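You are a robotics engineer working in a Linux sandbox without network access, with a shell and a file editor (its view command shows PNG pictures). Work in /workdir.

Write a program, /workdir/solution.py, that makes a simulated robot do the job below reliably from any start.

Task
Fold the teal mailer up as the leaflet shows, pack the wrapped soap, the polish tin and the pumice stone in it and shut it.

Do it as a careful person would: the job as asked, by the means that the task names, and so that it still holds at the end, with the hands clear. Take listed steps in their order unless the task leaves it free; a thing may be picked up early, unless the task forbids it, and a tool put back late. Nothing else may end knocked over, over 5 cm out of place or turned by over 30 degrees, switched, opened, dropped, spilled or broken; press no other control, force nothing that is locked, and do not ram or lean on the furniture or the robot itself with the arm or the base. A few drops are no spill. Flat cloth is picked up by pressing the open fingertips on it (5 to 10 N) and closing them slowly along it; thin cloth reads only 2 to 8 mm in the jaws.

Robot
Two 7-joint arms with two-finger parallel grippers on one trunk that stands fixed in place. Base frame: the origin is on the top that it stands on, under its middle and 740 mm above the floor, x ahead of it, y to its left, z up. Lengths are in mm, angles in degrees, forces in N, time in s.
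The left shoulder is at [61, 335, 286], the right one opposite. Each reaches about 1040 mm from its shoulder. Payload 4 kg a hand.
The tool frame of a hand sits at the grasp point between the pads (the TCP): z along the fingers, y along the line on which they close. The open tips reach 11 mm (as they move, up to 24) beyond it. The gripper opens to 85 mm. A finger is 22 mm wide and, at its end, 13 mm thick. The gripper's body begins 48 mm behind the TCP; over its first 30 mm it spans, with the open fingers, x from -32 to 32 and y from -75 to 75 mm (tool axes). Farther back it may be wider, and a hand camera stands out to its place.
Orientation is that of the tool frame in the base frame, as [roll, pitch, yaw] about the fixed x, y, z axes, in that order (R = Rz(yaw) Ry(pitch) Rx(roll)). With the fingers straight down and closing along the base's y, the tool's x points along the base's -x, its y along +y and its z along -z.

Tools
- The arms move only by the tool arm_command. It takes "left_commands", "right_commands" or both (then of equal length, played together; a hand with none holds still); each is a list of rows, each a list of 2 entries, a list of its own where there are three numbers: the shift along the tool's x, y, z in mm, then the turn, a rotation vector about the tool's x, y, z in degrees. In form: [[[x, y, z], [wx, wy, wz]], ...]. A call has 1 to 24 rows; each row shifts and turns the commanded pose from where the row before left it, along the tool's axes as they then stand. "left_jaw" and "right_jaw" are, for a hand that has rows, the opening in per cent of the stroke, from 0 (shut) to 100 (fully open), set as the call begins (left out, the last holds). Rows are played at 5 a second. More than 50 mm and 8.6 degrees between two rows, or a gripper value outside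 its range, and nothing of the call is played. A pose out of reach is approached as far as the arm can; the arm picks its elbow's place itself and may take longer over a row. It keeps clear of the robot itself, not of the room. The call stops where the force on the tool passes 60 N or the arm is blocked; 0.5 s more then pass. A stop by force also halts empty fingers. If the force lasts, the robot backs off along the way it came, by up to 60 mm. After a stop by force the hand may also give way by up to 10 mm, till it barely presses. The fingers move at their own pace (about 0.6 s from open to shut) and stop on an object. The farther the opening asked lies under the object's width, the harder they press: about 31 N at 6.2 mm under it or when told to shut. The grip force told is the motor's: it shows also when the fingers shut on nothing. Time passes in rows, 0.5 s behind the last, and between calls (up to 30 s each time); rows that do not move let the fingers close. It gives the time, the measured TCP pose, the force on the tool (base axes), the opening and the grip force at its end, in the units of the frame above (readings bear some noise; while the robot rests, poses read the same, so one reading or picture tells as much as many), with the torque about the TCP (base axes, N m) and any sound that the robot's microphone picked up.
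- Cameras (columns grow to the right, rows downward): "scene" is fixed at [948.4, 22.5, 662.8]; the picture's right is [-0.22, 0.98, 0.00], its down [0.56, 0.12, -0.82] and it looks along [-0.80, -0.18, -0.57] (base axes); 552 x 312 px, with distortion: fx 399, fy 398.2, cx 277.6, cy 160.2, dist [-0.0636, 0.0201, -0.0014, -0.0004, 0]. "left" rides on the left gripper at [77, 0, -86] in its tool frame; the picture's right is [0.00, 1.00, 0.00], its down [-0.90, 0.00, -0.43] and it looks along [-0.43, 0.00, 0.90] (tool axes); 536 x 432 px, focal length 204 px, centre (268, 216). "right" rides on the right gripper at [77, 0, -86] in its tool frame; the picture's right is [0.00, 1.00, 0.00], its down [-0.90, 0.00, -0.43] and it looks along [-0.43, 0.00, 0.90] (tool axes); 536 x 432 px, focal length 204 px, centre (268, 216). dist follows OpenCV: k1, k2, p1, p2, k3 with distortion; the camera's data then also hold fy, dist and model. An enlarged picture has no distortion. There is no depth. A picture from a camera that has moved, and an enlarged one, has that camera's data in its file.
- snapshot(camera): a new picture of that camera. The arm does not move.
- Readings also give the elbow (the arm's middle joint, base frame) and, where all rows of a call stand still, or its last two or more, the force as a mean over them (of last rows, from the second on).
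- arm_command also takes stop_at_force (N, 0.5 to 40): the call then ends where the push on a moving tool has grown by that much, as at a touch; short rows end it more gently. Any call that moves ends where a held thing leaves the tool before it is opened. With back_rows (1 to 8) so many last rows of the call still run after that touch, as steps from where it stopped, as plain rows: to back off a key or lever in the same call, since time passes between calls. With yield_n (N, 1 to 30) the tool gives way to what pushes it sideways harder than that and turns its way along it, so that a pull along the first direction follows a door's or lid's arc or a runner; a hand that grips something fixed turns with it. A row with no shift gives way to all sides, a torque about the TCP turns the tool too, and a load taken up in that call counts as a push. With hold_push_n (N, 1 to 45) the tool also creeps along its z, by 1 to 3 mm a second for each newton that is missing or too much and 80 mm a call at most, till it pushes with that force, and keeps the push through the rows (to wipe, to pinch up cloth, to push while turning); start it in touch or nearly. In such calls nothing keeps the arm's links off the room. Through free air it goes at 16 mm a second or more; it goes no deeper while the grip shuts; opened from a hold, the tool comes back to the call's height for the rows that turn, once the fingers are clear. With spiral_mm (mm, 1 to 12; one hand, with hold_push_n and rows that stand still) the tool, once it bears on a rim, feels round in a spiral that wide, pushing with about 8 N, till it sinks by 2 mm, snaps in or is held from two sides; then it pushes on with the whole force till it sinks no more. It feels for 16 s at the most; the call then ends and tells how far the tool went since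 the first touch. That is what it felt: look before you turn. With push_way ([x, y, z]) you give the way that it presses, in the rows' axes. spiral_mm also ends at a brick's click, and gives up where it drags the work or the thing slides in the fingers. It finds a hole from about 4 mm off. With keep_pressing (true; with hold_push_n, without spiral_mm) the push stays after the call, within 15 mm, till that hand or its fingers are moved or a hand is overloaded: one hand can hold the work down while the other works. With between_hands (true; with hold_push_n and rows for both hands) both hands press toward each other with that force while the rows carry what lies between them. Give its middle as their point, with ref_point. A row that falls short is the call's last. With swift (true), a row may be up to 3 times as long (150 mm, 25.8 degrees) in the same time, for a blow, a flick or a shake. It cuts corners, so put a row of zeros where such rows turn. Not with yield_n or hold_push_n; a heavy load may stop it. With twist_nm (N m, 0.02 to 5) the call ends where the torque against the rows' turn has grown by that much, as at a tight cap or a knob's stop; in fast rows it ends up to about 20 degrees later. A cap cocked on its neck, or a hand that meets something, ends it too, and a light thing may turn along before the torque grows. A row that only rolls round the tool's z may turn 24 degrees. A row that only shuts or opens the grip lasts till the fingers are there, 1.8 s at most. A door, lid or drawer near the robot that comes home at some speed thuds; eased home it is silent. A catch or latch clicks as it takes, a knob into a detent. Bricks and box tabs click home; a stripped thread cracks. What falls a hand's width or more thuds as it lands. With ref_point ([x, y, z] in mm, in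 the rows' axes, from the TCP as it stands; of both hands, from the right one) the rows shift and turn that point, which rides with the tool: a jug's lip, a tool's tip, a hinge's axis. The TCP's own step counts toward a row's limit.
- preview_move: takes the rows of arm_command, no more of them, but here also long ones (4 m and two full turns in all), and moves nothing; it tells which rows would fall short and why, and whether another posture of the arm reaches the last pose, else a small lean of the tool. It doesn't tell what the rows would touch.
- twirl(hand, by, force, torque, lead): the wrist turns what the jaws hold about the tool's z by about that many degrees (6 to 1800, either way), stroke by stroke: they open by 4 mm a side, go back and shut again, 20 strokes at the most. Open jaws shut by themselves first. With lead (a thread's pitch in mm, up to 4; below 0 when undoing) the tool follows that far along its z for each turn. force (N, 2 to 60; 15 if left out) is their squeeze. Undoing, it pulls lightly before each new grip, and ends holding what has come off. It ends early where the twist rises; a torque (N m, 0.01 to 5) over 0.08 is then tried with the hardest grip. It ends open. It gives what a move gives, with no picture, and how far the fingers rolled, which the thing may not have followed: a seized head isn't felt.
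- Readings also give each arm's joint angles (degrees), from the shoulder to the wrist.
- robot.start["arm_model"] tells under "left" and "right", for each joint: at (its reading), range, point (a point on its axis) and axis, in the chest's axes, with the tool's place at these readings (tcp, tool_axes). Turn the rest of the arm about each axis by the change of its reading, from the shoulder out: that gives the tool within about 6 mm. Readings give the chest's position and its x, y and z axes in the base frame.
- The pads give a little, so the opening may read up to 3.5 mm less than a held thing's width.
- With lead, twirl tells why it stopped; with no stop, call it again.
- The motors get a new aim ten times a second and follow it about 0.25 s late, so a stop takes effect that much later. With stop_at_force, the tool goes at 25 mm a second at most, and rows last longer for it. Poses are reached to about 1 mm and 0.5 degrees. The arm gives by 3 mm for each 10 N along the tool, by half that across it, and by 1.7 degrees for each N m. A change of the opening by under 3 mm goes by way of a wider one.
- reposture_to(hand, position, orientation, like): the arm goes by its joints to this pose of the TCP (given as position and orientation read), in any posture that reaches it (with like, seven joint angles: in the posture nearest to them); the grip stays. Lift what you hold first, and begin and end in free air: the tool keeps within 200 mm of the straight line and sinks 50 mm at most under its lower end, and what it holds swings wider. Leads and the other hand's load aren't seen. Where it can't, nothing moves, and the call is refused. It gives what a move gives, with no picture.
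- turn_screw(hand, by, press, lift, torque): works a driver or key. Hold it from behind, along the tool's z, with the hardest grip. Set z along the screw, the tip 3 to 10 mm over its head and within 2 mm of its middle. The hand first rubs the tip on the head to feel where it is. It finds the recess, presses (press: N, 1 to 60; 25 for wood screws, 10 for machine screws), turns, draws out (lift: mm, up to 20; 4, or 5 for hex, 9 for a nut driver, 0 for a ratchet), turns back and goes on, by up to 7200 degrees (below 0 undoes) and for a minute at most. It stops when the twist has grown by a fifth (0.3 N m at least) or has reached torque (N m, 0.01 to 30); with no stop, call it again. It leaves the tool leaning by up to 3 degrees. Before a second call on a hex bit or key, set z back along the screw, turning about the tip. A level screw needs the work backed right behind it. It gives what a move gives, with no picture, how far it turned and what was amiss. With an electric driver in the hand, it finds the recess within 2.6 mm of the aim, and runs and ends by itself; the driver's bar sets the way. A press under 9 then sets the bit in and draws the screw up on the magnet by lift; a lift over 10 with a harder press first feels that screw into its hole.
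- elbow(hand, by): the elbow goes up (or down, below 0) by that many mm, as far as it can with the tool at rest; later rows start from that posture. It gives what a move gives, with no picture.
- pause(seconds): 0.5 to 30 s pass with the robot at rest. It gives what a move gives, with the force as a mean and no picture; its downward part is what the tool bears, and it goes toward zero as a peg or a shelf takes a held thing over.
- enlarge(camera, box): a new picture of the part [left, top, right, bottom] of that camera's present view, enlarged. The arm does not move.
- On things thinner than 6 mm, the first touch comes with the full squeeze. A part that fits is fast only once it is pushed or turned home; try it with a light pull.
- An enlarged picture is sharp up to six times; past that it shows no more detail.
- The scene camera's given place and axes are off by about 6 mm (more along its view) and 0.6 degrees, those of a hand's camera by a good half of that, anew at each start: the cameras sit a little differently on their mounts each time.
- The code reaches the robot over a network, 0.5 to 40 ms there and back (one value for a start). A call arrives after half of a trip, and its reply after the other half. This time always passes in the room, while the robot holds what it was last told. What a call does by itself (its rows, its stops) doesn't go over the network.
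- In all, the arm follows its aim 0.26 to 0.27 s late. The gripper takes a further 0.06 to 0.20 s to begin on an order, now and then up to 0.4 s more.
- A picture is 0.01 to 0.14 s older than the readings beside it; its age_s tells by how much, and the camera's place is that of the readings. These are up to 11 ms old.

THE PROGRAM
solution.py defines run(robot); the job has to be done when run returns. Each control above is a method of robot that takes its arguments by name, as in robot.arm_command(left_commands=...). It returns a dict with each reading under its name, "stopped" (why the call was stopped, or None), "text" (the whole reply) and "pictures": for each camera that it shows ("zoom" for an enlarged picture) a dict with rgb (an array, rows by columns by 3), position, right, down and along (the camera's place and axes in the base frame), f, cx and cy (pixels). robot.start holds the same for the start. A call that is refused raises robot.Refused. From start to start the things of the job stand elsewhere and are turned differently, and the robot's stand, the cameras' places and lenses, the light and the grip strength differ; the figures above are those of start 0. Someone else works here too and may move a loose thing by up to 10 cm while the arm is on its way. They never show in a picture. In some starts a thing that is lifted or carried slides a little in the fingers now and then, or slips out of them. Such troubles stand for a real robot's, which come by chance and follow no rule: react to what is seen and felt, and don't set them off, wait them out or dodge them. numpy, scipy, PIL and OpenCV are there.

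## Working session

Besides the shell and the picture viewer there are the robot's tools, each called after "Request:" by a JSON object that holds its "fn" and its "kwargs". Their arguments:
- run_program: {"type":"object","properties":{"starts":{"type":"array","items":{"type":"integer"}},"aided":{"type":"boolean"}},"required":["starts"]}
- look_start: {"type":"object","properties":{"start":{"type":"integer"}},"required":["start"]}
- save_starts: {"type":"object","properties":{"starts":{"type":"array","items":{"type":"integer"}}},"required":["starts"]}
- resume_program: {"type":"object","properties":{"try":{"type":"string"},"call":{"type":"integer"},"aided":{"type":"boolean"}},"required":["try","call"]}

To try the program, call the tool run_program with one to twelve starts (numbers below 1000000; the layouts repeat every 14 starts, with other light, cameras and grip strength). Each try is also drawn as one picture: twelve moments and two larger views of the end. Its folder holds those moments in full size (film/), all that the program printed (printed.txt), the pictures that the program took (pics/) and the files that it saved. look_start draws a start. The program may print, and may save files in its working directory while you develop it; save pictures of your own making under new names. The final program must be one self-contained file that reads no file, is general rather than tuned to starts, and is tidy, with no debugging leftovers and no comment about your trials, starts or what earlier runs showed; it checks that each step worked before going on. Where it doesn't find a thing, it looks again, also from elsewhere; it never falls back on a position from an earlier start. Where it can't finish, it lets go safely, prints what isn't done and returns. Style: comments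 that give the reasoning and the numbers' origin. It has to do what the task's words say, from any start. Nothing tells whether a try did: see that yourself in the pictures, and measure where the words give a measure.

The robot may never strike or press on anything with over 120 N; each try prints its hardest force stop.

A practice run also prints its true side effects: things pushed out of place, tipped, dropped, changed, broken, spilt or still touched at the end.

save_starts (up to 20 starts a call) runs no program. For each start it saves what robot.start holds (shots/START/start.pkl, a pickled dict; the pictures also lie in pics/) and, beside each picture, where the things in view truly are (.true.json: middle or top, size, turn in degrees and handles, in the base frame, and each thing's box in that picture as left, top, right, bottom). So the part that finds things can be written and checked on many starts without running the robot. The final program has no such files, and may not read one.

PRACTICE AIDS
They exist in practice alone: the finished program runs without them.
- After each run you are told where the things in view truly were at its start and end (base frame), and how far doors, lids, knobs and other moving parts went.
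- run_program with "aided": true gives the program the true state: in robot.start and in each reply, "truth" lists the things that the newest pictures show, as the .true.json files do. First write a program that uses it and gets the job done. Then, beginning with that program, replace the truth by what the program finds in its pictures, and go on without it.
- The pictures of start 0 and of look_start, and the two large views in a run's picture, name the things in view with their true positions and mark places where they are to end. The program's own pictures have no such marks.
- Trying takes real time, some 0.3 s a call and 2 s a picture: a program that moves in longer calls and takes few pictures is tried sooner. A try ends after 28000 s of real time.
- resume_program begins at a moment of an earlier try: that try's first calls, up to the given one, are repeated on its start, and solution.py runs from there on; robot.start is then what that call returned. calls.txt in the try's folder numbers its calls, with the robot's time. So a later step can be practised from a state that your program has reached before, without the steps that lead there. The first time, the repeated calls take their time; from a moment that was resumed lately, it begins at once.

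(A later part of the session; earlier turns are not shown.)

```bash
cd /workdir && ls && cat mk && wc -l src/* dev/*
```

```text
__pycache__
dev
mk
mont.py
pics
runs
shots
solution.py
src
start0
#!/bin/bash
cat src/geo.py src/rig.py src/plan.py dev/dbg.py src/steps.py "$@" > solution.py && python3 -m py_compile solution.py && echo built
  170 src/geo.py
  185 src/plan.py
  173 src/rig.py
  104 src/steps.py
   28 dev/chk.py
   25 dev/dbg.py
   14 dev/gv.py
  172 dev/lib.py
   25 dev/maps.py
    8 dev/rect.py
   12 dev/t1.py
   14 dev/t2.py
   24 dev/t3.py
   11 dev/t4.py
   19 dev/t5.py
   14 dev/t6.py
   34 dev/t7.py
   15 dev/t8.py
    5 dev/t9.py
 1052 total
```

```bash
cd /workdir && cat src/geo.py src/rig.py
```

```text
import itertools

import cv2
import numpy as np
from scipy import ndimage, optimize
from scipy.spatial.transform import Rotation

U, V, Z = np.eye(3)
HANDS = ("left", "right")


def sn(a):
    return np.sin(np.radians(a))


def cs(a):
    return np.cos(np.radians(a))


def unit(v):
    return np.asarray(v, float) / np.linalg.norm(v)


def rot(axis, deg):
    x, y, z = unit(axis)
    k = np.array([[0, -z, y], [z, 0, -x], [-y, x, 0]])
    return np.eye(3) + sn(deg) * k + (1 - cs(deg)) * k @ k


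def wrap(deg):
    return (deg + 180) % 360 - 180


def other(hand):
    return HANDS[hand == "left"]


class Frame:
    """A place and a turn on the bench."""

    def __init__(self, x, y, yaw):
        self.c, self.yaw, self.R = np.array([x, y, 0.0]), yaw, rot(Z, yaw)

    def out(self, p):
        return np.asarray(p, float) @ self.R.T + self.c

    def inv(self, p):
        return (np.asarray(p, float) - self.c) @ self.R

    def pose(self, pose):
        return self.out(pose[0]), self.R @ pose[1]

    def local(self, pose):
        return self.inv(pose[0]), self.R.T @ pose[1]


# ---------------------------------------------------------------- the mailer
def mirrored(half):
    return half + [(-u, v) for u, v in half[::-1]]


# name: (parent, point on the crease, axis of the fold, outline)
PANELS = {
    "floor": (None, (0, 0), U, mirrored([(103.5, -56.5), (103.5, 56.5)])),
    "front": ("floor", (0, -56.5), -U, mirrored([(11, -116.5), (100, -116.5), (100, -56.5)])),
    "back": ("floor", (0, 56.5), U, mirrored([(100, 56.5), (100, 117.5)])),
    "lid": ("back", (0, 117.5), U, mirrored([(92, 117.5), (92, 226.5)])),
    "tuck": ("lid", (0, 226.5), U, mirrored([(87, 226.5), (87, 268), (83, 277), (75, 280.5)])),
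}
for _s in (1, -1):
    _ear = [(100, 59.5), (151, 59.5), (151, 98), (126, 112.5), (100, 114)]
    for _name, _parent, _u, _outline in (
        ("front ear", "front", 100, [(u, -v) for u, v in _ear]),
        ("back ear", "back", 100, _ear),
        ("outer", "floor", 103.5, [(103.5, -57), (164, -57), (164, 57), (103.5, 57)]),
        ("top", ("outer", _s), 164, [(164, -55), (170.5, -53), (170.5, 53), (164, 55)]),
        ("inner", ("top", _s), 170.5, [(170.5, -53), (229, -50), (229, 50), (170.5, 53)]),
        ("wing", "lid", 92, [(92, 120), (108, 124), (126, 141), (143, 166), (143, 201), (92, 219)]),
    ):
        PANELS[_name, _s] = (_parent, (_s * _u, 0), -_s * V, [(_s * u, v) for u, v in _outline])


def along_outline(corners, step):
    corners = np.asarray(corners, float)
    return np.vstack([np.linspace(a, b, max(1, int(np.linalg.norm(b - a) / step)), endpoint=False)
                      for a, b in zip(corners, np.roll(corners, -1, 0))])


def fill(corners, step):
    poly = np.asarray(corners, np.float32)
    grid = itertools.product(*[np.arange(a + step / 2, b, step) for a, b in zip(poly.min(0), poly.max(0))])
    inside = [p for p in grid if cv2.pointPolygonTest(poly, (float(p[0]), float(p[1])), False) > 0]
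    return np.vstack([along_outline(corners, step / 2)] + inside)


def lifted(points, z):
    points = np.asarray(points, float)
    return np.concatenate([points, np.full(points.shape[:-1] + (1,), z)], -1)


PANEL_POINTS = {name: lifted(fill(panel[3], 14), 1.5) for name, panel in PANELS.items()}


def placed(name, folds):
    """(R, t) that carries a panel from the flat blank to where the fold angles put it."""
    parent, pivot, axis, _ = PANELS[name]
    if parent is None:
        return np.eye(3), np.zeros(3)
    R, t = placed(parent, folds)
    pivot = np.array([*pivot, 1.5])
    Q = R @ rot(axis, folds.get(name, 0))
    return Q, R @ pivot + t - Q @ pivot


def card(folds, names=PANELS):
    out = []
    for name in names:
        R, t = placed(name, folds)
        out.append(PANEL_POINTS[name] @ R.T + t)
    return np.vstack(out)


# --------------------------------------------------------------- the gripper
def tip_z(width):
    """How far the tips reach beyond the TCP: they swing on 57 mm links."""
    return np.sqrt(57.15 ** 2 - (width / 2 - 5.5) ** 2) - 32.9


def tool(camera, forward=0, side=0):
    """Fingers down, camera toward that azimuth; then the wrist leans to -v and to +u."""
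    x = np.array([cs(camera), sn(camera), 0])
    return rot(U, forward) @ rot(V, side) @ np.column_stack([x, np.cross(-Z, x), -Z])


def tips_at(point, R, width):
    """The pose that puts the middle between the fingertips on a point."""
    return np.asarray(point, float) - R[:, 2] * tip_z(width), R


def pad_at(point, R, width, toward):
    """The pose that puts the tip of one pad, the one on the side `toward`, on a point."""
    return tips_at(np.asarray(point, float) - R[:, 1] * np.sign(R[:, 1] @ toward) * width / 2, R, width)


def hull(width):
    """The hand as boxes (x0, x1, y0, y1, z0, z1) in the tool frame; the first four are the fingers."""
    h, t = width / 2, tip_z(width)
    half = [(-11, 11, h, h + 6, t - 37, t), (-11, 11, h, h + 13, t - 44, t - 7),
            (-9, 9, h + 10, h + 31, t - 57, t - 44), (-15, 15, 0.6 * h + 2, h + 13, -48, t - 44),
            (-19, 19, 0, 0.6 * h + 20, -70, -48), (-16, 16, 57, 75, -92, -35), (-14, 14, 30, 60, -92, -78)]
    boxes = [b for x0, x1, y0, y1, z0, z1 in half for b in ((x0, x1, y0, y1, z0, z1), (x0, x1, -y1, -y0, z0, z1))]
    return np.array(boxes + [(-30, 30, -30, 30, -75, -48), (-38, 38, -38, 38, -150, -75), (-58, -38, -14, 14, -115, -75),
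                             (38, 91, -13, 13, -108, -72), (38, 85, -43, 43, -165, -130), (-44, 44, -44, 44, -340, -150)], float)


def gap(pose, boxes, points):
    """Least distance from points to the boxes of a hand; below 0 inside."""
    p = (points - pose[0]) @ pose[1]
    p = p[(abs(p[:, :2]).max(1) < 140) & (p[:, 2] < 70)]
    if not len(p):
        return 50.0
    d = np.maximum(boxes[:, None, 0::2] - p, p - boxes[:, None, 1::2])
    return float((np.linalg.norm(np.maximum(d, 0), axis=2) + np.minimum(d.max(2), 0)).min())


def skin(pose, boxes):
    """Corners and edge points of a hand's boxes."""
    f = np.array(list(itertools.product((0, 1), (0, 1), (0, .5, 1))) + [(.5, 0, 1), (.5, 1, 1), (0, .5, 1), (1, .5, 1)])
    p = boxes[:, None, 0::2] + f * (boxes[:, None, 1::2] - boxes[:, None, 0::2])
    return p.reshape(-1, 3) @ pose[1].T + pose[0]


# ------------------------------------------------------------------ the arms
class Failed(Exception):
    """A step did not work."""


class Arm:
    """Kinematics of one arm, from the model that the robot gives."""
    UPPER, FORE, HAND = 421, 314, 310  # shoulder to elbow to wrist to TCP

    def __init__(self, start, hand):
        model = start["arm_model"][hand]
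        axes, chest = np.array(start["chest axes"], float).T, np.array(start["chest position"], float)
        self.at = np.array(model["at"], float)
        self.low, self.high = np.array(model["range"], float).T
        self.points = np.array(model["point"]) @ axes.T + chest
        self.axes = np.array(model["axis"]) @ axes.T
        self.tcp, self.tool = axes @ model["tcp"] + chest, axes @ np.array(model["tool_axes"]).T
        self.foot = np.array([*self.points[0][:2], 0])
        self.shoulder = self.foot + Z * self.points[1][2]

    def forward(self, q):
        R, t, points, axes = np.eye(3), np.zeros(3), [], []
        for point, axis, turn in zip(self.points, self.axes, q - self.at):
            points.append(R @ point + t)
            axes.append(R @ axis)
            R = R @ rot(axis, turn)
            t = points[-1] - R @ point
        return R @ self.tcp + t, R @ self.tool, np.array(points), np.array(axes)

    def posture(self, pose):
        """Joint angles that reach a pose with the elbow high and the joints clear of their stops."""
        elbow = self.joints(pose)[0]

        def error(q):
            p, R, points, _ = self.forward(q)
            turn = Rotation.from_matrix(R.T @ pose[1]).as_rotvec()
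            return np.r_[p - pose[0], 300 * turn, 0.03 * (points[3] - elbow), 0.02 * q]

        seeds = [[q1, 30, 0, 100, 0, 50, q7] for q1 in (-60, 60) for q7 in (-120, 0, 120)]
        fits = [optimize.least_squares(error, q, bounds=(self.low + 3, self.high - 3), max_nfev=40) for q in seeds]
        return min(fits, key=lambda fit: fit.cost).x

    def joints(self, pose):
        """Elbow and wrist for a pose, with the elbow at its highest."""
        wrist = pose[0] - self.HAND * pose[1][:, 2]
        span = np.linalg.norm(wrist - self.shoulder)
        ahead = (wrist - self.shoulder) / span
        along = min(self.UPPER, (self.UPPER ** 2 - self.FORE ** 2 + span ** 2) / (2 * span))
        return self.shoulder + along * ahead + np.sqrt(self.UPPER ** 2 - along ** 2) * unit(Z - ahead * ahead[2]), wrist

    def links(self, pose):
        """Points along the middle of the arm, from the shoulder to the gripper's body."""
        chain = [self.shoulder, *self.joints(pose), pose[0] - 150 * pose[1][:, 2]]
        return np.vstack([np.linspace(a, b, n) for a, b, n in zip(chain, chain[1:], (9, 8, 4))])

    def slack(self, pose):
        """How far a pose is from the arm's limits, in mm or half degrees; below 0 out of reach.

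        The elbow's stop keeps the wrist 245 mm from the shoulder, the wrist bends by 117 degrees, and
        the last joint has its stop where the camera points to the inside of that bend."""
        elbow, wrist = self.joints(pose)
        span = np.linalg.norm(wrist - self.shoulder)
        fore = unit(wrist - elbow) @ pose[1]
        bend = np.degrees(np.arccos(np.clip(fore[2], -1, 1)))
        back = (self.shoulder - wrist) * (1, 1, 0) @ pose[1] / span
        inside = -fore[:2] + 0.15 * back[:2]
        roll = abs(np.degrees(np.arctan2(inside[1], inside[0])))
        return min(span - 258, 722 - span, 2 * (110 - bend), roll - 15)


def between(start, path, mm, deg):
    """Poses along a path, no more than so many mm and degrees apart."""
    (p, R), out = start, []
    for q, Q in path:
        turn = Rotation.from_matrix(R.T @ Q).as_rotvec()
        n = max(1, int(np.ceil(max(np.linalg.norm(q - p) / mm, np.degrees(np.linalg.norm(turn)) / deg) - 1e-6)))
        out += [(p + (q - p) * i / n, R @ Rotation.from_rotvec(turn * i / n).as_matrix()) for i in range(1, n + 1)]
        p, R = q, Q
    return out


def as_rows(start, poses):
    return [[(R.T @ (q - p)).tolist(), Rotation.from_matrix(R.T @ Q).as_rotvec(degrees=True).tolist()]
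            for (p, R), (q, Q) in zip([start] + poses, poses)]


def shifted(pose, by):
    return pose[0] + by, pose[1]


class Rig:
    """The robot, driven by poses in the base frame."""

    def __init__(self, robot):
        self.robot, self.now = robot, robot.start
        self.arms = {hand: Arm(robot.start, hand) for hand in HANDS}
        self.aim = {hand: self.pose(hand) for hand in HANDS}
        self.heard = ""

    def pose(self, hand):
        turn = Rotation.from_euler("xyz", self.now[hand + "_orientation"], degrees=True)
        return np.array(self.now[hand + "_position"], float), turn.as_matrix()

    def force(self, hand):
        return np.array(self.now[hand + "_ft_force"], float)

    def width(self, hand):
        return self.now[hand + "_width"]

    def call(self, name, **arguments):
        self.now = getattr(self.robot, name)(**arguments)
        self.heard += self.now["text"]
        return self.now

    def move(self, paths, mm=45, deg=8, jaws=None, **options):
        """Follows a path with one hand or both; `jaws` are openings in mm. False if it was stopped."""
        poses = {hand: between(self.aim[hand], path, mm, deg) for hand, path in paths.items()}
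        count = max(map(len, poses.values()))
        poses = {hand: p + p[-1:] * (count - len(p)) for hand, p in poses.items()}
        jaws = {hand + "_jaw": float(np.clip(width / 0.85, 0, 100)) for hand, width in (jaws or {}).items()}
        for first in range(0, count, 24):
            part = {hand: p[first:first + 24] for hand, p in poses.items()}
            rows = {hand + "_commands": as_rows(self.aim[hand], p) for hand, p in part.items()}
            stopped = self.call("arm_command", **rows, **jaws, **options)["stopped"]
            self.aim.update({hand: p[-1] for hand, p in part.items()})
            if stopped or "out of reach" in self.now["text"]:
                print("   ", stopped or [line for line in self.now["text"].split("\n") if "reach" in line])
                self.aim = {hand: self.pose(hand) for hand in HANDS}
                if stopped and "held thing" in stopped:
                    # Spread fingers that come off the card read like a grip that lets go.
                    row = first + int(stopped.split("row ")[1].split()[0]) - 1
                    return self.move({hand: p[row:] for hand, p in poses.items()}, mm, deg, **options)
                return False
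            jaws = {}
        return True

    def shift(self, hand, by, **options):
        return self.move({hand: [shifted(self.aim[hand], by)]}, **options)

    def jaws(self, hand, width, rows=3):
        return self.move({hand: [self.aim[hand]] * rows}, jaws={hand: width})

    def reaches(self, hand, path):
        """Asks the robot whether its arm can follow a path from where it is."""
        poses = between(self.aim[hand], path, 1000, 100)
        poses = [poses[i] for i in np.unique(np.linspace(0, len(poses) - 1, 24).round().astype(int))]
        text = self.robot.preview_move(**{hand + "_commands": as_rows(self.aim[hand], poses)})["text"]
        if "fall short" in text:
            print("   ", text)
        return "fall short" not in text

    def settle(self, hand, pose):
        """In free air: takes out what a stop has left between the aim and the real pose."""
        for _ in range(3):
            p, R = self.pose(hand)
            if np.linalg.norm(p - pose[0]) < 2.2 and Rotation.from_matrix(R.T @ pose[1]).magnitude() < np.radians(1.1):
                return True
            self.aim[hand] = p, R
            self.move({hand: [pose]})
        return False

    def unwind(self, hand):
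        """Turns the hand till its last joint is in the middle of its range, and lifts the elbow."""
        arm, q = self.arms[hand], np.array(self.now[hand + "_joint angles"])
        p, R = self.aim[hand]
        needed = -q[6] * np.sign(arm.forward(q)[3][6][2])
        outward = p - arm.shoulder
        turn = np.degrees(np.arctan2(outward[1], outward[0]) - np.arctan2(R[1, 0], R[0, 0]))
        turn = needed + wrap(turn - needed)
        self.move({hand: [(p, rot(Z, turn * i / 4) @ R) for i in range(1, 5)]})
        self.call("elbow", hand=hand, by=300)
```

```bash
cd /workdir && cat src/plan.py src/steps.py dev/dbg.py dev/t9.py
```

```text
# ------------------------------------------------- choosing poses that have room
def column(centre, radius, top, step=16):
    a, z = np.meshgrid(np.arange(0, 360, step * 57 / radius), np.arange(0, top + 1, step))
    return np.column_stack([centre[0] + radius * cs(a.ravel()), centre[1] + radius * sn(a.ravel()), z.ravel()])


def shortfall(margin, wanted):
    """Cost of a margin: none from `wanted` on, endless below 0."""
    return np.inf if margin < 0 else max(0.0, 1 - margin / wanted) ** 2


def nearest(a, b):
    return float(np.sqrt(((a[:, None] - b) ** 2).sum(2).min()))


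class Option:
    """One way to do a step with one hand: its poses (mailer frame), each with the opening and the folds there."""

    def __init__(self, hand, cost, frames, **details):
        self.hand, self.cost, self.frames = hand, cost, frames
        self.__dict__.update(details)


class Space:
    """What stands where, and how the hands get past it."""

    def __init__(self, rig):
        self.rig, self.M, self.folds = rig, None, {}
        plate = np.array(list(itertools.product(range(0, 76, 15), (-28, 0, 28), (55, 90))), float)
        self.robot_points = np.vstack([column((0, 0), 50, 55), column((0, 0), 22, 700, 24), plate]
                                      + [column(arm.foot, 50, 330, 22) for arm in rig.arms.values()])
        self.clutter = np.zeros((0, 3))

    def surroundings(self, hand, pose, width, fingers=False):
        """Cost of a base-frame pose from the arm's limits, the robot's own parts, the bench and what stands on it."""
        arm, boxes = self.rig.arms[hand], hull(width)
        cost = shortfall(arm.slack(pose), 30)
        if cost < np.inf:
            cost += shortfall(gap(pose, boxes, self.robot_points) - 12, 25)
            cost += shortfall(gap(pose, boxes, self.clutter) - 2, 15)
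            cost += shortfall(skin(pose, boxes[0 if fingers else 4:])[:, 2].min() - 4, 10)
            cost += shortfall(np.hypot(*arm.links(pose)[:, :2].T).min() - 85, 40)
        return cost

    def apart(self, hand, pose, width, pose2, width2):
        """Cost of the two arms' nearness; their links are 46 mm in radius."""
        a, b = self.rig.arms[hand].links(pose), self.rig.arms[other(hand)].links(pose2)
        links = min(nearest(a[:-3], b), nearest(a, b[:-3]))
        cost = shortfall(links - 110, 50)
        if cost < np.inf and nearest(np.vstack([a[-4:], pose[0]]), np.vstack([b[-4:], pose2[0]])) < 240:
            hands = min(gap(pose, hull(width), skin(pose2, hull(width2))), gap(pose2, hull(width2), skin(pose, hull(width))))
            cost += shortfall(hands - 6, 20)
        return cost

    def rate(self, option, M, cards=None, give=0):
        """Cost of an option by itself. The card may be pushed aside by `give` mm."""
        worst = 0
        if min(self.rig.arms[option.hand].slack(M.pose(frame[0])) for frame in option.frames) < 0:
            return np.inf
        for pose, width, folds in option.frames:
            points = card({**self.folds, **folds}) if cards is None else cards
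            cost = shortfall(gap(pose, hull(width)[4:], points) - 1.5 + give, 5 + give)
            if cost < np.inf:
                cost += self.surroundings(option.hand, M.pose(pose), width)
            worst = max(worst, cost)
            if worst == np.inf:
                break
        return option.cost + worst

    def ranked(self, options, M, keep=25, **how):
        rated = []
        for option in sorted(options, key=lambda o: o.cost):
            if len(rated) >= keep and option.cost > sorted(c for c, _ in rated)[keep - 1]:
                break
            cost = self.rate(option, M, **how)
            if cost < np.inf:
                rated.append((cost, option))
        return sorted(rated, key=lambda r: r[0])[:keep]

    def best_pair(self, works, holds, M=None, give=0, extra=None):
        """The cheapest working and holding option that go together, as (cost, work, hold)."""
        M, best = M or self.M, (np.inf, None, None)
        for hand in HANDS:
            mine = self.ranked([o for o in works if o.hand == hand], M, give=give)
            if not mine:
                continue
            swept = np.vstack([card({**self.folds, **folds}) for _, _, folds in mine[0][1].frames])
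            theirs = self.ranked([o for o in holds if o.hand != hand], M, keep=60, cards=np.unique(swept.round(), axis=0))
            pairs = [(a + b + (extra(w, h) if extra else 0), w, h) for a, w in mine for b, h in theirs]
            for cost, work, hold in sorted(pairs, key=lambda p: p[0]):
                if cost >= best[0]:
                    break
                held, held_width, _ = hold.frames[0]
                worst = 0
                for pose, width, _ in work.frames[::-1]:
                    worst = max(worst, self.apart(hand, M.pose(pose), width, M.pose(held), held_width))
                    if cost + worst >= best[0]:
                        break
                else:
                    best = cost + worst, work, hold
        return best

    def free(self, hand, path, width, points):
        """Whether a hand gets along a path in free air. Where it starts or ends close to things, it may stay as close."""
        rig, partner = self.rig, other(hand)
        poses = between(rig.aim[hand], path, 35, 12)
        arm, boxes = rig.arms[hand], hull(width)
        ends = [rig.aim[hand], path[-1]]
        if min(arm.slack(pose) for pose in poses) < min(0, arm.slack(ends[0])):
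            return False
        close = [min(15, gap(pose, boxes, points) - 1) for pose in ends]
        for pose in poses:
            away = [np.linalg.norm(pose[0] - end[0]) for end in ends]
            if gap(pose, boxes, points) < min(15, *[c + max(0, a - 100) / 4 for c, a in zip(close, away)]):
                return False
            if np.hypot(*arm.links(pose)[:, :2].T).min() < 80:
                return False
            if self.apart(hand, pose, width, rig.aim[partner], rig.width(partner)) == np.inf:
                return False
        return True

    def ways(self, start, goal):
        """Paths from one pose to another: draw back, cross over at some height, come in."""
        def azimuth(R):
            level = R[:, 0] - R[:, 2] * R[2, 0] / (R[2, 2] - 1)
            return np.degrees(np.arctan2(level[1], level[0]))

        def raised(pose, height, along):
            way = unit(Z - along * (pose[1][:, 2] + Z))
            return shifted(pose, way * max(0, height - pose[0][2]) / way[2])

        yield [goal]
        first, turn = azimuth(start[1]), wrap(azimuth(goal[1]) - azimuth(start[1]))
        out = self.M.R @ -V if self.M else U
        for ahead, height, back, into in itertools.product((0, 100, 200), (130, 200, 270, 330), (1, 0), (1, 0)):
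            a, b = raised(start, height, back), raised(goal, height, into)
            for by in (None, turn, turn - 360 * np.sign(turn)):
                if by is None:
                    middle = [between(a, [b], 1e4, 1e4)[0]] if not ahead else None
                    if middle:
                        yield [a, b, goal]
                    continue
                yield [a] + [(a[0] + (b[0] - a[0]) * t + out * ahead * np.sin(np.pi * t), tool(first + by * t))
                             for t in (0.25, 0.5, 0.75)] + [b, goal]

    def travel(self, hand, goal, width=None, then=()):
        """Takes a hand through free air to a base-frame pose, from which it can follow `then`."""
        rig = self.rig
        points = np.vstack([self.robot_points, self.clutter] + ([self.M.out(card(self.folds))] if self.M else []))
        widest = rig.width(hand) if width is None else width
        refused = 0
        for path in self.ways(rig.aim[hand], goal):
            if refused < 4 and self.free(hand, path, widest, points):
                if rig.reaches(hand, path + list(then)):
                    rig.move({hand: path}, jaws=None if width is None else {hand: width})
                    if not rig.settle(hand, goal):
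                        raise Failed("the arm was held up on its way")
                    return
                refused += 1
        raise Failed(f"the {hand} hand finds no way")

    def make_way(self, hand, poses):
        """Parks a hand, unless it is clear of the base-frame poses that the other one is about to take."""
        rig = self.rig

        def crowding(pose):
            return max(self.apart(hand, pose, 85, p, 85) for p in poses)

        if crowding(rig.aim[hand]) == 0 and rig.aim[hand][0][2] > 100:
            return
        shoulder, spots = rig.arms[hand].shoulder, []
        points = self.M.out(card(self.folds))
        for bearing, far, z in itertools.product(range(-75, 76, 15), (330, 430, 530), (240, 320)):
            pose = shoulder * (1, 1, 0) + (far * cs(bearing), far * sn(bearing), z), tool(bearing)
            cost = self.surroundings(hand, pose, 85) + shortfall(gap(pose, hull(85), points) - 20, 30)
            if cost < np.inf:
                spots.append((cost + 3 * crowding(pose) + np.linalg.norm(pose[0] - rig.aim[hand][0]) / 1000, pose))
        for cost, pose in sorted(spots, key=lambda s: s[0])[:5]:
            try:
                return self.travel(hand, pose)
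            except Failed:
                continue
        raise Failed(f"the {hand} hand finds no place to wait")


# ------------------------------------------------------------------ the steps
def arc(angle, radius, behind=1.5):
    """(outward, up) from a crease of a point on the outer face of a panel folded by that angle."""
    return radius * cs(angle) + behind * sn(angle), 1.5 + radius * sn(angle) - behind * cs(angle)


def grid(**choices):
    return [dict(zip(choices, values)) for values in itertools.product(*choices.values())]


class Folder(Space):
    def log(self, hand, tag, *keys):
        g = self.rig
        p, R = self.M.local(g.pose(hand))
        print(tag, hand[0], p + R[:, 2] * tip_z(g.width(hand)), "F", g.force(hand) @ self.M.R, "w", g.width(hand), ab(g.now, *keys))

    def see(self):
        self.M = true_frame(self.rig.now) or self.M

    def poses(self, frames):
        return [self.M.pose(frame[0]) for frame in frames]

    def run(self, hand, frames, mm=4, deg=3, keys=(), parts=1, **options):
        for part in np.array_split(np.arange(len(frames)), parts):
            self.rig.move({hand: self.poses([frames[i] for i in part])}, mm=mm, deg=deg, **options)
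            self.log(hand, f"{frames[part[-1]][2]}", *keys)

    def come(self, option, lead=15):
        """Brings a hand to just before the first pose of an option."""
        poses = self.poses(option.frames)
        before = shifted(poses[0], Z * lead)
        self.travel(option.hand, before, option.frames[0][1], then=poses)

    # ---- holding
    def presses(self):
        return [Option(o["hand"], (o["forward"] + abs(o["side"])) / 100,
                       [(tips_at((o["u"], o["v"], 3), tool(o["camera"], o["forward"], o["side"]), 0), 0, {})], **{"u": o["u"], "o": o})
                for o in grid(hand=HANDS, u=(-80, -45, 45, 80), v=(25, 45), camera=(-90, -45, -135, 0, 180, 90),
                              forward=(0, 15, 30), side=(-30, -15, 0, 15, 30))]

    def press(self, hold, force=30):
        g, hand = self.rig, hold.hand
        self.come(hold, 20)
        pose = self.poses(hold.frames)[0]
        low = skin(pose, hull(0)[:4])[:, 2].min()
        g.move({hand: [shifted(pose, Z * (3 - low - 6))]}, mm=4)
        g.shift(hand, -Z * (force - g.force(hand)[2]) * 0.33)
        self.log(hand, "press")

    def pinches(self, places=(-60, -30, 0, 30, 60)):
        return [Option(o["hand"], abs(o["side"]) / 100 + (0.3 if abs(o["u"]) < 20 else 0),
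                       [(tips_at((o["u"], -56.5, 16 + 11 * abs(sn(o["side"]))), tool(o["camera"], 0, o["side"]), 3), 3, {})], u=o["u"], o=o)
                for o in grid(hand=HANDS, u=places, camera=(0, 180), side=(-40, -30, -15, 0, 15, 30, 40))]

    def pinch(self, hold):
        g, hand = self.rig, hold.hand
        pose = self.poses(hold.frames)[0]
        self.travel(hand, shifted(pose, -pose[1][:, 2] * 60), 35, then=[pose])
        g.move({hand: [pose]}, mm=15)
        g.jaws(hand, 0, 4)
        self.log(hand, "pinch", "fw")

    def let_go(self, hand, width=30):
        g = self.rig
        g.jaws(hand, width, 2)
        g.shift(hand, -g.aim[hand][1][:, 2] * 70, mm=20)

    def carry(self, hand, to):
        g = self.rig
        here = g.aim[hand]
        there = to.pose(self.M.local(here))
        g.move({hand: [shifted(here, 3 * Z), shifted(there, 3 * Z), there]}, mm=12, deg=3)
        self.M = to
        self.log(hand, "carried", "fw")

    # ---- front wall
    def front_options(self):
        options = []
        for o in grid(hand=HANDS, u=(-70, -35, 35, 70), camera=(0, 180), side=(-15, 0, 15), forward=(4, 25)):
            def frame(angle, radius, o=o):
                out, up = arc(angle, radius)
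                R = tool(o["camera"], np.interp(angle, (30, 100), (4, o["forward"])), o["side"])
                up += 11 * abs(sn(o["side"])) - np.interp(angle, (0, 10), (1, 0))
                return pad_at((o["u"], -56.5 - out, up), R, 85, -V), 85, {"front": angle}
            frames = [frame(0, 66)] + [frame(a, np.interp(a, (30, 90, 120), (56, 46, 42))) for a in (0, 15, 30, 50, 70, 90, 110, 130, 150, 172)]
            options.append(Option(o["hand"], abs(o["side"]) / 30 + o["forward"] / 100, frames, u=o["u"], frame=frame, o=o))
        return options

    def fold_front(self):
        g = self.rig
        cost, work, hold = self.best_pair(self.front_options(), self.presses(), extra=lambda w, h: abs(w.u - h.u) / 300)
        print("front", round(cost, 2), work.o, hold.o)
        self.make_way(work.hand, self.poses(hold.frames))
        self.press(hold)
        self.come(work)
        self.run(work.hand, work.frames[:2], mm=3, keys=["fw"])
        self.run(work.hand, work.frames[2:], parts=4, keys=["fw"])
        self.run(work.hand, [work.frame(a, 42) for a in (150, 125, 100, 75)], mm=8, keys=["fw"])
        g.shift(work.hand, Z * 50)
        g.shift(hold.hand, Z * 25, mm=8)
        self.folds["front"] = 88
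        self.log(work.hand, "done", "fw")

import pickle
np.set_printoptions(precision=1, suppress=True, linewidth=200)
def st0(n): return pickle.load(open(f'/workdir/shots/{n}/start.pkl','rb'))
def truth(r,name):
    for t in r.get('truth') or []:
        if t['name']==name: return t
def true_frame(r):
    t=truth(r,'teal mailer'); return t and Frame(*t['centre'][:2],t['yaw'])
def ab(r,*keys):
    a={''.join(w[0] for w in t['name'][12:].split()):t['now'] for t in r.get('truth') or [] if t['name'].startswith('teal mailer ') and 'now' in t}
    t=truth(r,'teal mailer')
    return (f"M={t['centre']},{t['yaw']},{t['tilt']} " if t else '')+' '.join(f"{k}={a.get(k)}" for k in keys)
def patch(robot,n):
    s=st0(n)
    for k in('arm_model','chest axes','chest position','pictures'):
        if not robot.start.get(k): robot.start[k]=s[k]
def zoom(robot,P,mm,cam='scene'):
    p=robot.start['pictures'][cam]; d=np.array(P)-p['position']; z=d@p['along']; x=p['cx']+p['f']*(d@p['right'])/z; y=p['cy']+p['f']*(d@p['down'])/z
    w=mm*p['f']/z; H,W=p['rgb'].shape[:2]; h=w*H/W
    return robot.enlarge(camera=cam,box=[int(max(0,x-w)),int(max(0,y-h)),int(min(W,x+w)),int(min(H,y+h))])
def swivel(g,h):
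    a=g.arms[h]; e,w=a.joints(g.pose(h)); return round(float(np.linalg.norm(e-np.array(g.now[h+'_elbow']))))
def show(g,h,tag=''):
    print(tag,h,g.pose(h)[0],'err',g.pose(h)[0]-g.aim[h][0],'q',np.array(g.now[h+'_joint angles']).round(),'elbow off',swivel(g,h),'slack',round(g.arms[h].slack(g.pose(h))))
def run(robot):
    g=Rig(robot); f=Folder(g); f.see()
    for h in HANDS: g.unwind(h); show(g,h)
    f.fold_front(); f.see()
    for h in HANDS: show(g,h)
```

```bash
cd /workdir && cat runs/022_start3/printed.txt && cat runs/022_start3/calls.txt | cut -c1-200 && cat dev/t7.py dev/t8.py dev/t5.py dev/t6.py && ls runs start0/pics
```

```text
 left [422.7 342.4 330.1] err [0.2 0.  0. ] q [-39.  12. -45.  93.   8.  79.  -8.] elbow off 51 slack 63
 right [376.5  -0.  260.6] err [ 0.3 -0.1  0. ] q [ 64.  23.  26.  88. -11.  72.  10.] elbow off 43 slack 78
front 0.68 {'hand': 'right', 'u': -70, 'camera': 180, 'side': 0, 'forward': 4} {'hand': 'left', 'u': 80, 'v': 45, 'camera': -45, 'forward': 0, 'side': 0}
press l [81.1 45.9  2.5] F [ 5.   4.4 26.6] w 0.0 M=[266.0, -64.0, 2.0],79.0,0 
{'front': 0} r [-70.6 -73.5   2. ] F [-1.8 -4.5 -1.1] w 85.3 M=[266.0, -65.0, 2.0],78.0,0 fw=0.3
{'front': 50} r [-70.2 -49.   43.6] F [ 0.2  1.  -0.1] w 85.3 M=[265.0, -65.0, 2.0],78.0,0 fw=0.3
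{'front': 90} r [-70.5 -15.1  50.2] F [-0.7  0.3 -0.5] w 85.3 M=[265.0, -65.0, 2.0],78.0,0 fw=0.3
{'front': 130} r [-69.1  12.5  38.2] F [-0.7 -0.2  0.6] w 85.3 M=[265.0, -65.0, 2.0],78.0,0 fw=0.3
{'front': 172} r [-70.1  27.5  12.2] F [-0.3 -0.6 -0.2] w 85.3 M=[265.0, -65.0, 2.0],78.0,0 fw=0.3
{'front': 75} r [-70.2 -27.4  45.1] F [-0.8 -0.1  0. ] w 85.3 M=[265.0, -65.0, 2.0],78.0,0 fw=0.3
done r [-70.4 -26.4  94.7] F [-1.4 -0.6  0.5] w 85.3 M=[265.0, -65.0, 2.0],78.0,0 fw=0.3
 left [236.5  22.6  41.2] err [-0.6 -0.5 -0.4] q [  49.   34.  -14.  123.   19.   25. -113.] elbow off 49 slack 71
 right [ 279.2 -138.3  105.2] err [-0.1 -0.4 -0.1] q [ 83.  29.  61. 130. -40.  46. -94.] elbow off 146 slack 30
1 5.4 s arm_command
2 6.2 s elbow
3 10.8 s arm_command
4 11.6 s elbow
5 22.2 s preview_move
6 23.1 s arm_command
7 23.4 s preview_move
8 27.5 s arm_command
9 29.4 s arm_command
10 30.2 s arm_command
11 30.2 s preview_move
12 34.7 s arm_command
13 37.1 s arm_command
14 40.2 s arm_command
15 42.8 s arm_command
16 44.9 s arm_command
17 47.2 s arm_command
18 50.2 s arm_command
19 51.1 s arm_command
20 52.5 s arm_command
def arc(t,r,off=1.5):
    "(outward, up) of a point at radius r, `off` behind a panel's mid-plane, for fold angle t"
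    return r*cs(t)+off*sn(t),1.5+r*sn(t)-off*cs(t)
def front(b,h='left',H='right',s=1):
    R=tool(-90,15,-30*s); b.hold(H,-55*s,25,R,w=0,press=6)
    u=60*s; R=tool(90+90*s,4); pt=padpt(R,-V,85)
    b.travel(h,b.W((u,-122,12),R,pt),jaw=100,z=120); b.show(h)
    b.move({h:[b.W((u,-122,-1),R,pt),b.W((u,-112.5,-1),R,pt)]},mm=3); b.log(h,'preload',pt,'fw')
    for T in((4,8,12),(16,20,25),(30,37,44,51),(58,65,72,79,86),(95,105,115,125),(135,145,155,165,172)):
        path=[]
        for t in T:
            a,z=arc(t,np.interp(t,[0,30,90,120],[56,56,46,42])); z-=np.interp(t,[0,10],[1,0])
            path.append(b.W((u,-56.5-a,z),tool(90+90*s,4,s*np.interp(t,[20,90],[0,10])),pt))
        b.move({h:path},mm=4,deg=3); b.log(h,f't={t}',pt,'fw')
    print(b.F(H))
    path=[]
    for t in (160,140,120,100,80,70):
        a,z=arc(t,42); path.append(b.W((u,-56.5-a,z),tool(90+90*s,4,s*10),pt))
    b.move({h:path},mm=8); b.shift(h,Z*50); b.log(h,'free',pt,'fw')
    b.shift(H,Z*15,mm=5); b.shift(H,Z*100)
def pinch_front(b,H,u,side,z=14):
    R=tool(0 if H=='right' else 180,0,side); pt=(0,0,24)
    b.travel(H,b.W((u,-56.5,z),R,pt),jaw=40,z=130); b.jaw(H,0,4); b.log(H,'pinch',pt,'fw'); b.show(H)
def stage(b,H,T):
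    p,R=b.cmd[H]; q=b.M.inv(p); Q=b.M.R.T@R
    b.move({H:[(p+3*Z,R),(T.p(*q)+3*Z,T.R@Q),(T.p(*q),T.R@Q)]},mm=10,deg=3); b.see(); b.log(H,'staged',(0,0,24),'fw')
def run(robot):
    b=Job(robot,3)
    b.travel('left',(np.array([380,200,260.]),frame_x([0,0,-1],[1,0,0])))
    front(b); b.see()
    b.travel('left',(np.array([330,150,200.]),frame_x([0,0,-1],[1,-1,0])))
    pinch_front(b,'right',40,-30)
    stage(b,'right',MF((300,-120),95))
    zoom(b,'scene',b.M.p(0,50,50),300,b.st['pictures']['scene'])
def run(robot):
    g=Rig(robot); h='left'; show(g,h); print(g.arms[h].shoulder,g.arms['right'].shoulder)
    p=g.aim[h][0]
    r=g.preview(h,[(p,tool(120)),(p,tool(60))]); print({k:v for k,v in r.items() if k!='truth'})
    r=g.preview(h,[(p,tool(240)),(p,tool(300))]); print({k:v for k,v in r.items() if k!='truth'})
    r=g.preview(h,[(np.array([150,300,100.]),tool(240))]); print({k:v for k,v in r.items() if k!='truth'})
    r=g.call('elbow',hand=h,by=300); print(r['text'][:400]); show(g,h)
    g.move({h:[(p,tool(270)),(np.array([330,50,150.]),tool(0))]}); show(g,h,'a')
    g.move({h:[(np.array([330,50,150.]),rot(U,-30)@rot(V,20)@tool(0))]}); show(g,h,'b')
    g.move({h:[(np.array([400,200,250.]),tool(0))]}); show(g,h,'c')
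    g.move({h:[(np.array([200,300,250.]),tool(0))]}); show(g,h,'d'); print(g.now['text'])
    g.move({h:[(np.array([400,300,300.]),tool(0))]}); show(g,h,'e')
    h='right'
    for x,y in((300,0),(200,0),(140,0),(110,0),(90,0)):
        print(x,g.preview(h,[(np.array([376,0,260.]),tool(270)),(np.array([376,0,260.]),tool(0)),(np.array([376,0,100.]),tool(0)),(np.array([x,y,60.]),tool(0))])['text'])
def run(robot):
    b=Job(robot,3); M=b.M
    b.travel('left',(np.array([380,200,260.]),frame_x([0,0,-1],[1,0,0]))); b.show('left')
    R=tool(-90,30); b.hold('right',-40,-5,R); b.show('right')
    T=MF((300,-120),95); pt=(0,0,tipz(85))
    b.move({'right':[at(T.p(-40,-5,-2),T.R@R,pt)]},mm=6,deg=2); b.see(); b.log('right','dragged',pt); b.show('right')
    h='left'; R=tool(0,-4); pt=padpt(R,V,85)
    b.travel(h,b.W((124,117,12),R,pt),jaw=100,z=120); b.show(h)
    b.touch(h,-Z*16,3,1); b.log(h,'bench',pt)
    z=b.here(h,pt)[2]
    b.move({h:[b.W((124,117,z+.5),R,pt)]}); b.log(h,'up',pt)
    b.move({h:[b.W((124,110.5,z+.5),R,pt)]},mm=2); b.log(h,'preload',pt,'bw','rbe')
    for T in((5,10,15),(20,25,30),(37,44,51,58),(65,72,79,86),(93,100,107)):
        path=[]
        for t in T:
            R=tool(0,min(-4+.5*t,36)); r=54
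            path.append(b.W((124,56.5+r*cs(t)+1.5*sn(t),1.5+r*sn(t)+(z-1)*cs(t)),R,pt))
        b.move({h:path},mm=3,deg=3); b.log(h,f't={t}',pt,'bw','rbe','l','rlw')
    print(b.F('right')); zoom(b,'scene',b.M.p(0,50,50),250,b.st['pictures']['scene'])
def run(robot):
    b=Job(robot,3); h='right'; pt=(0,0,tipz(85))
    def drag(u,v,R,d,a,n=2):
        for i in range(n):
            p,Q=b.cmd[h]; c=p+Q@np.array(pt); A=rot(Z,a/n)
            b.move({h:[(c+np.array(d)/n+A@(p-c),A@Q)]+[(c+np.array(d)/n+A@(p-c),A@Q)]*0},mm=4,deg=1.5); b.see(); b.log(h,f'drag{d,a}',pt)
    b.see(); b.log(h,'start',pt)
    drag(0,0,0,[0,-30,0],0); drag(0,0,0,[0,30,0],0); drag(0,0,0,[20,0,0],0,1); drag(0,0,0,[0,0,0],8,1)
    b.shift(h,Z*30); b.hold(h,-195,0,tool(-90,30),w=30,press=-1); pt=(0,0,tipz(30))
    drag(0,0,0,[-20,0,0],0,1);drag(0,0,0,[0,0,0],8,1)
    b.shift(h,Z*30); b.hold(h,-125,-80,tool(-90,0),w=30,press=4)
    drag(0,0,0,[-20,0,0],0,1);drag(0,0,0,[0,0,0],8,1)
    b.shift(h,Z*30); b.hold(h,0,0,tool(-90,0),w=0,press=4); pt=(0,0,tipz(0))
    drag(0,0,0,[0,30,0],0,1);drag(0,0,0,[0,-30,0],0,1)
runs:
002_start1
003_start2
004_start2
005_start3
006_start3
007_start3
008_start3
009_start3
010_start3
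011_start3
012_start3
013_start3
014_start3
015_start3
016_start3
017_start3
018_start3
019_start3
020_start3
021_start3
022_start3

start0/pics:
000_left.json
000_left.png
000_right.json
000_right.png
000_scene.json
000_scene.png
```

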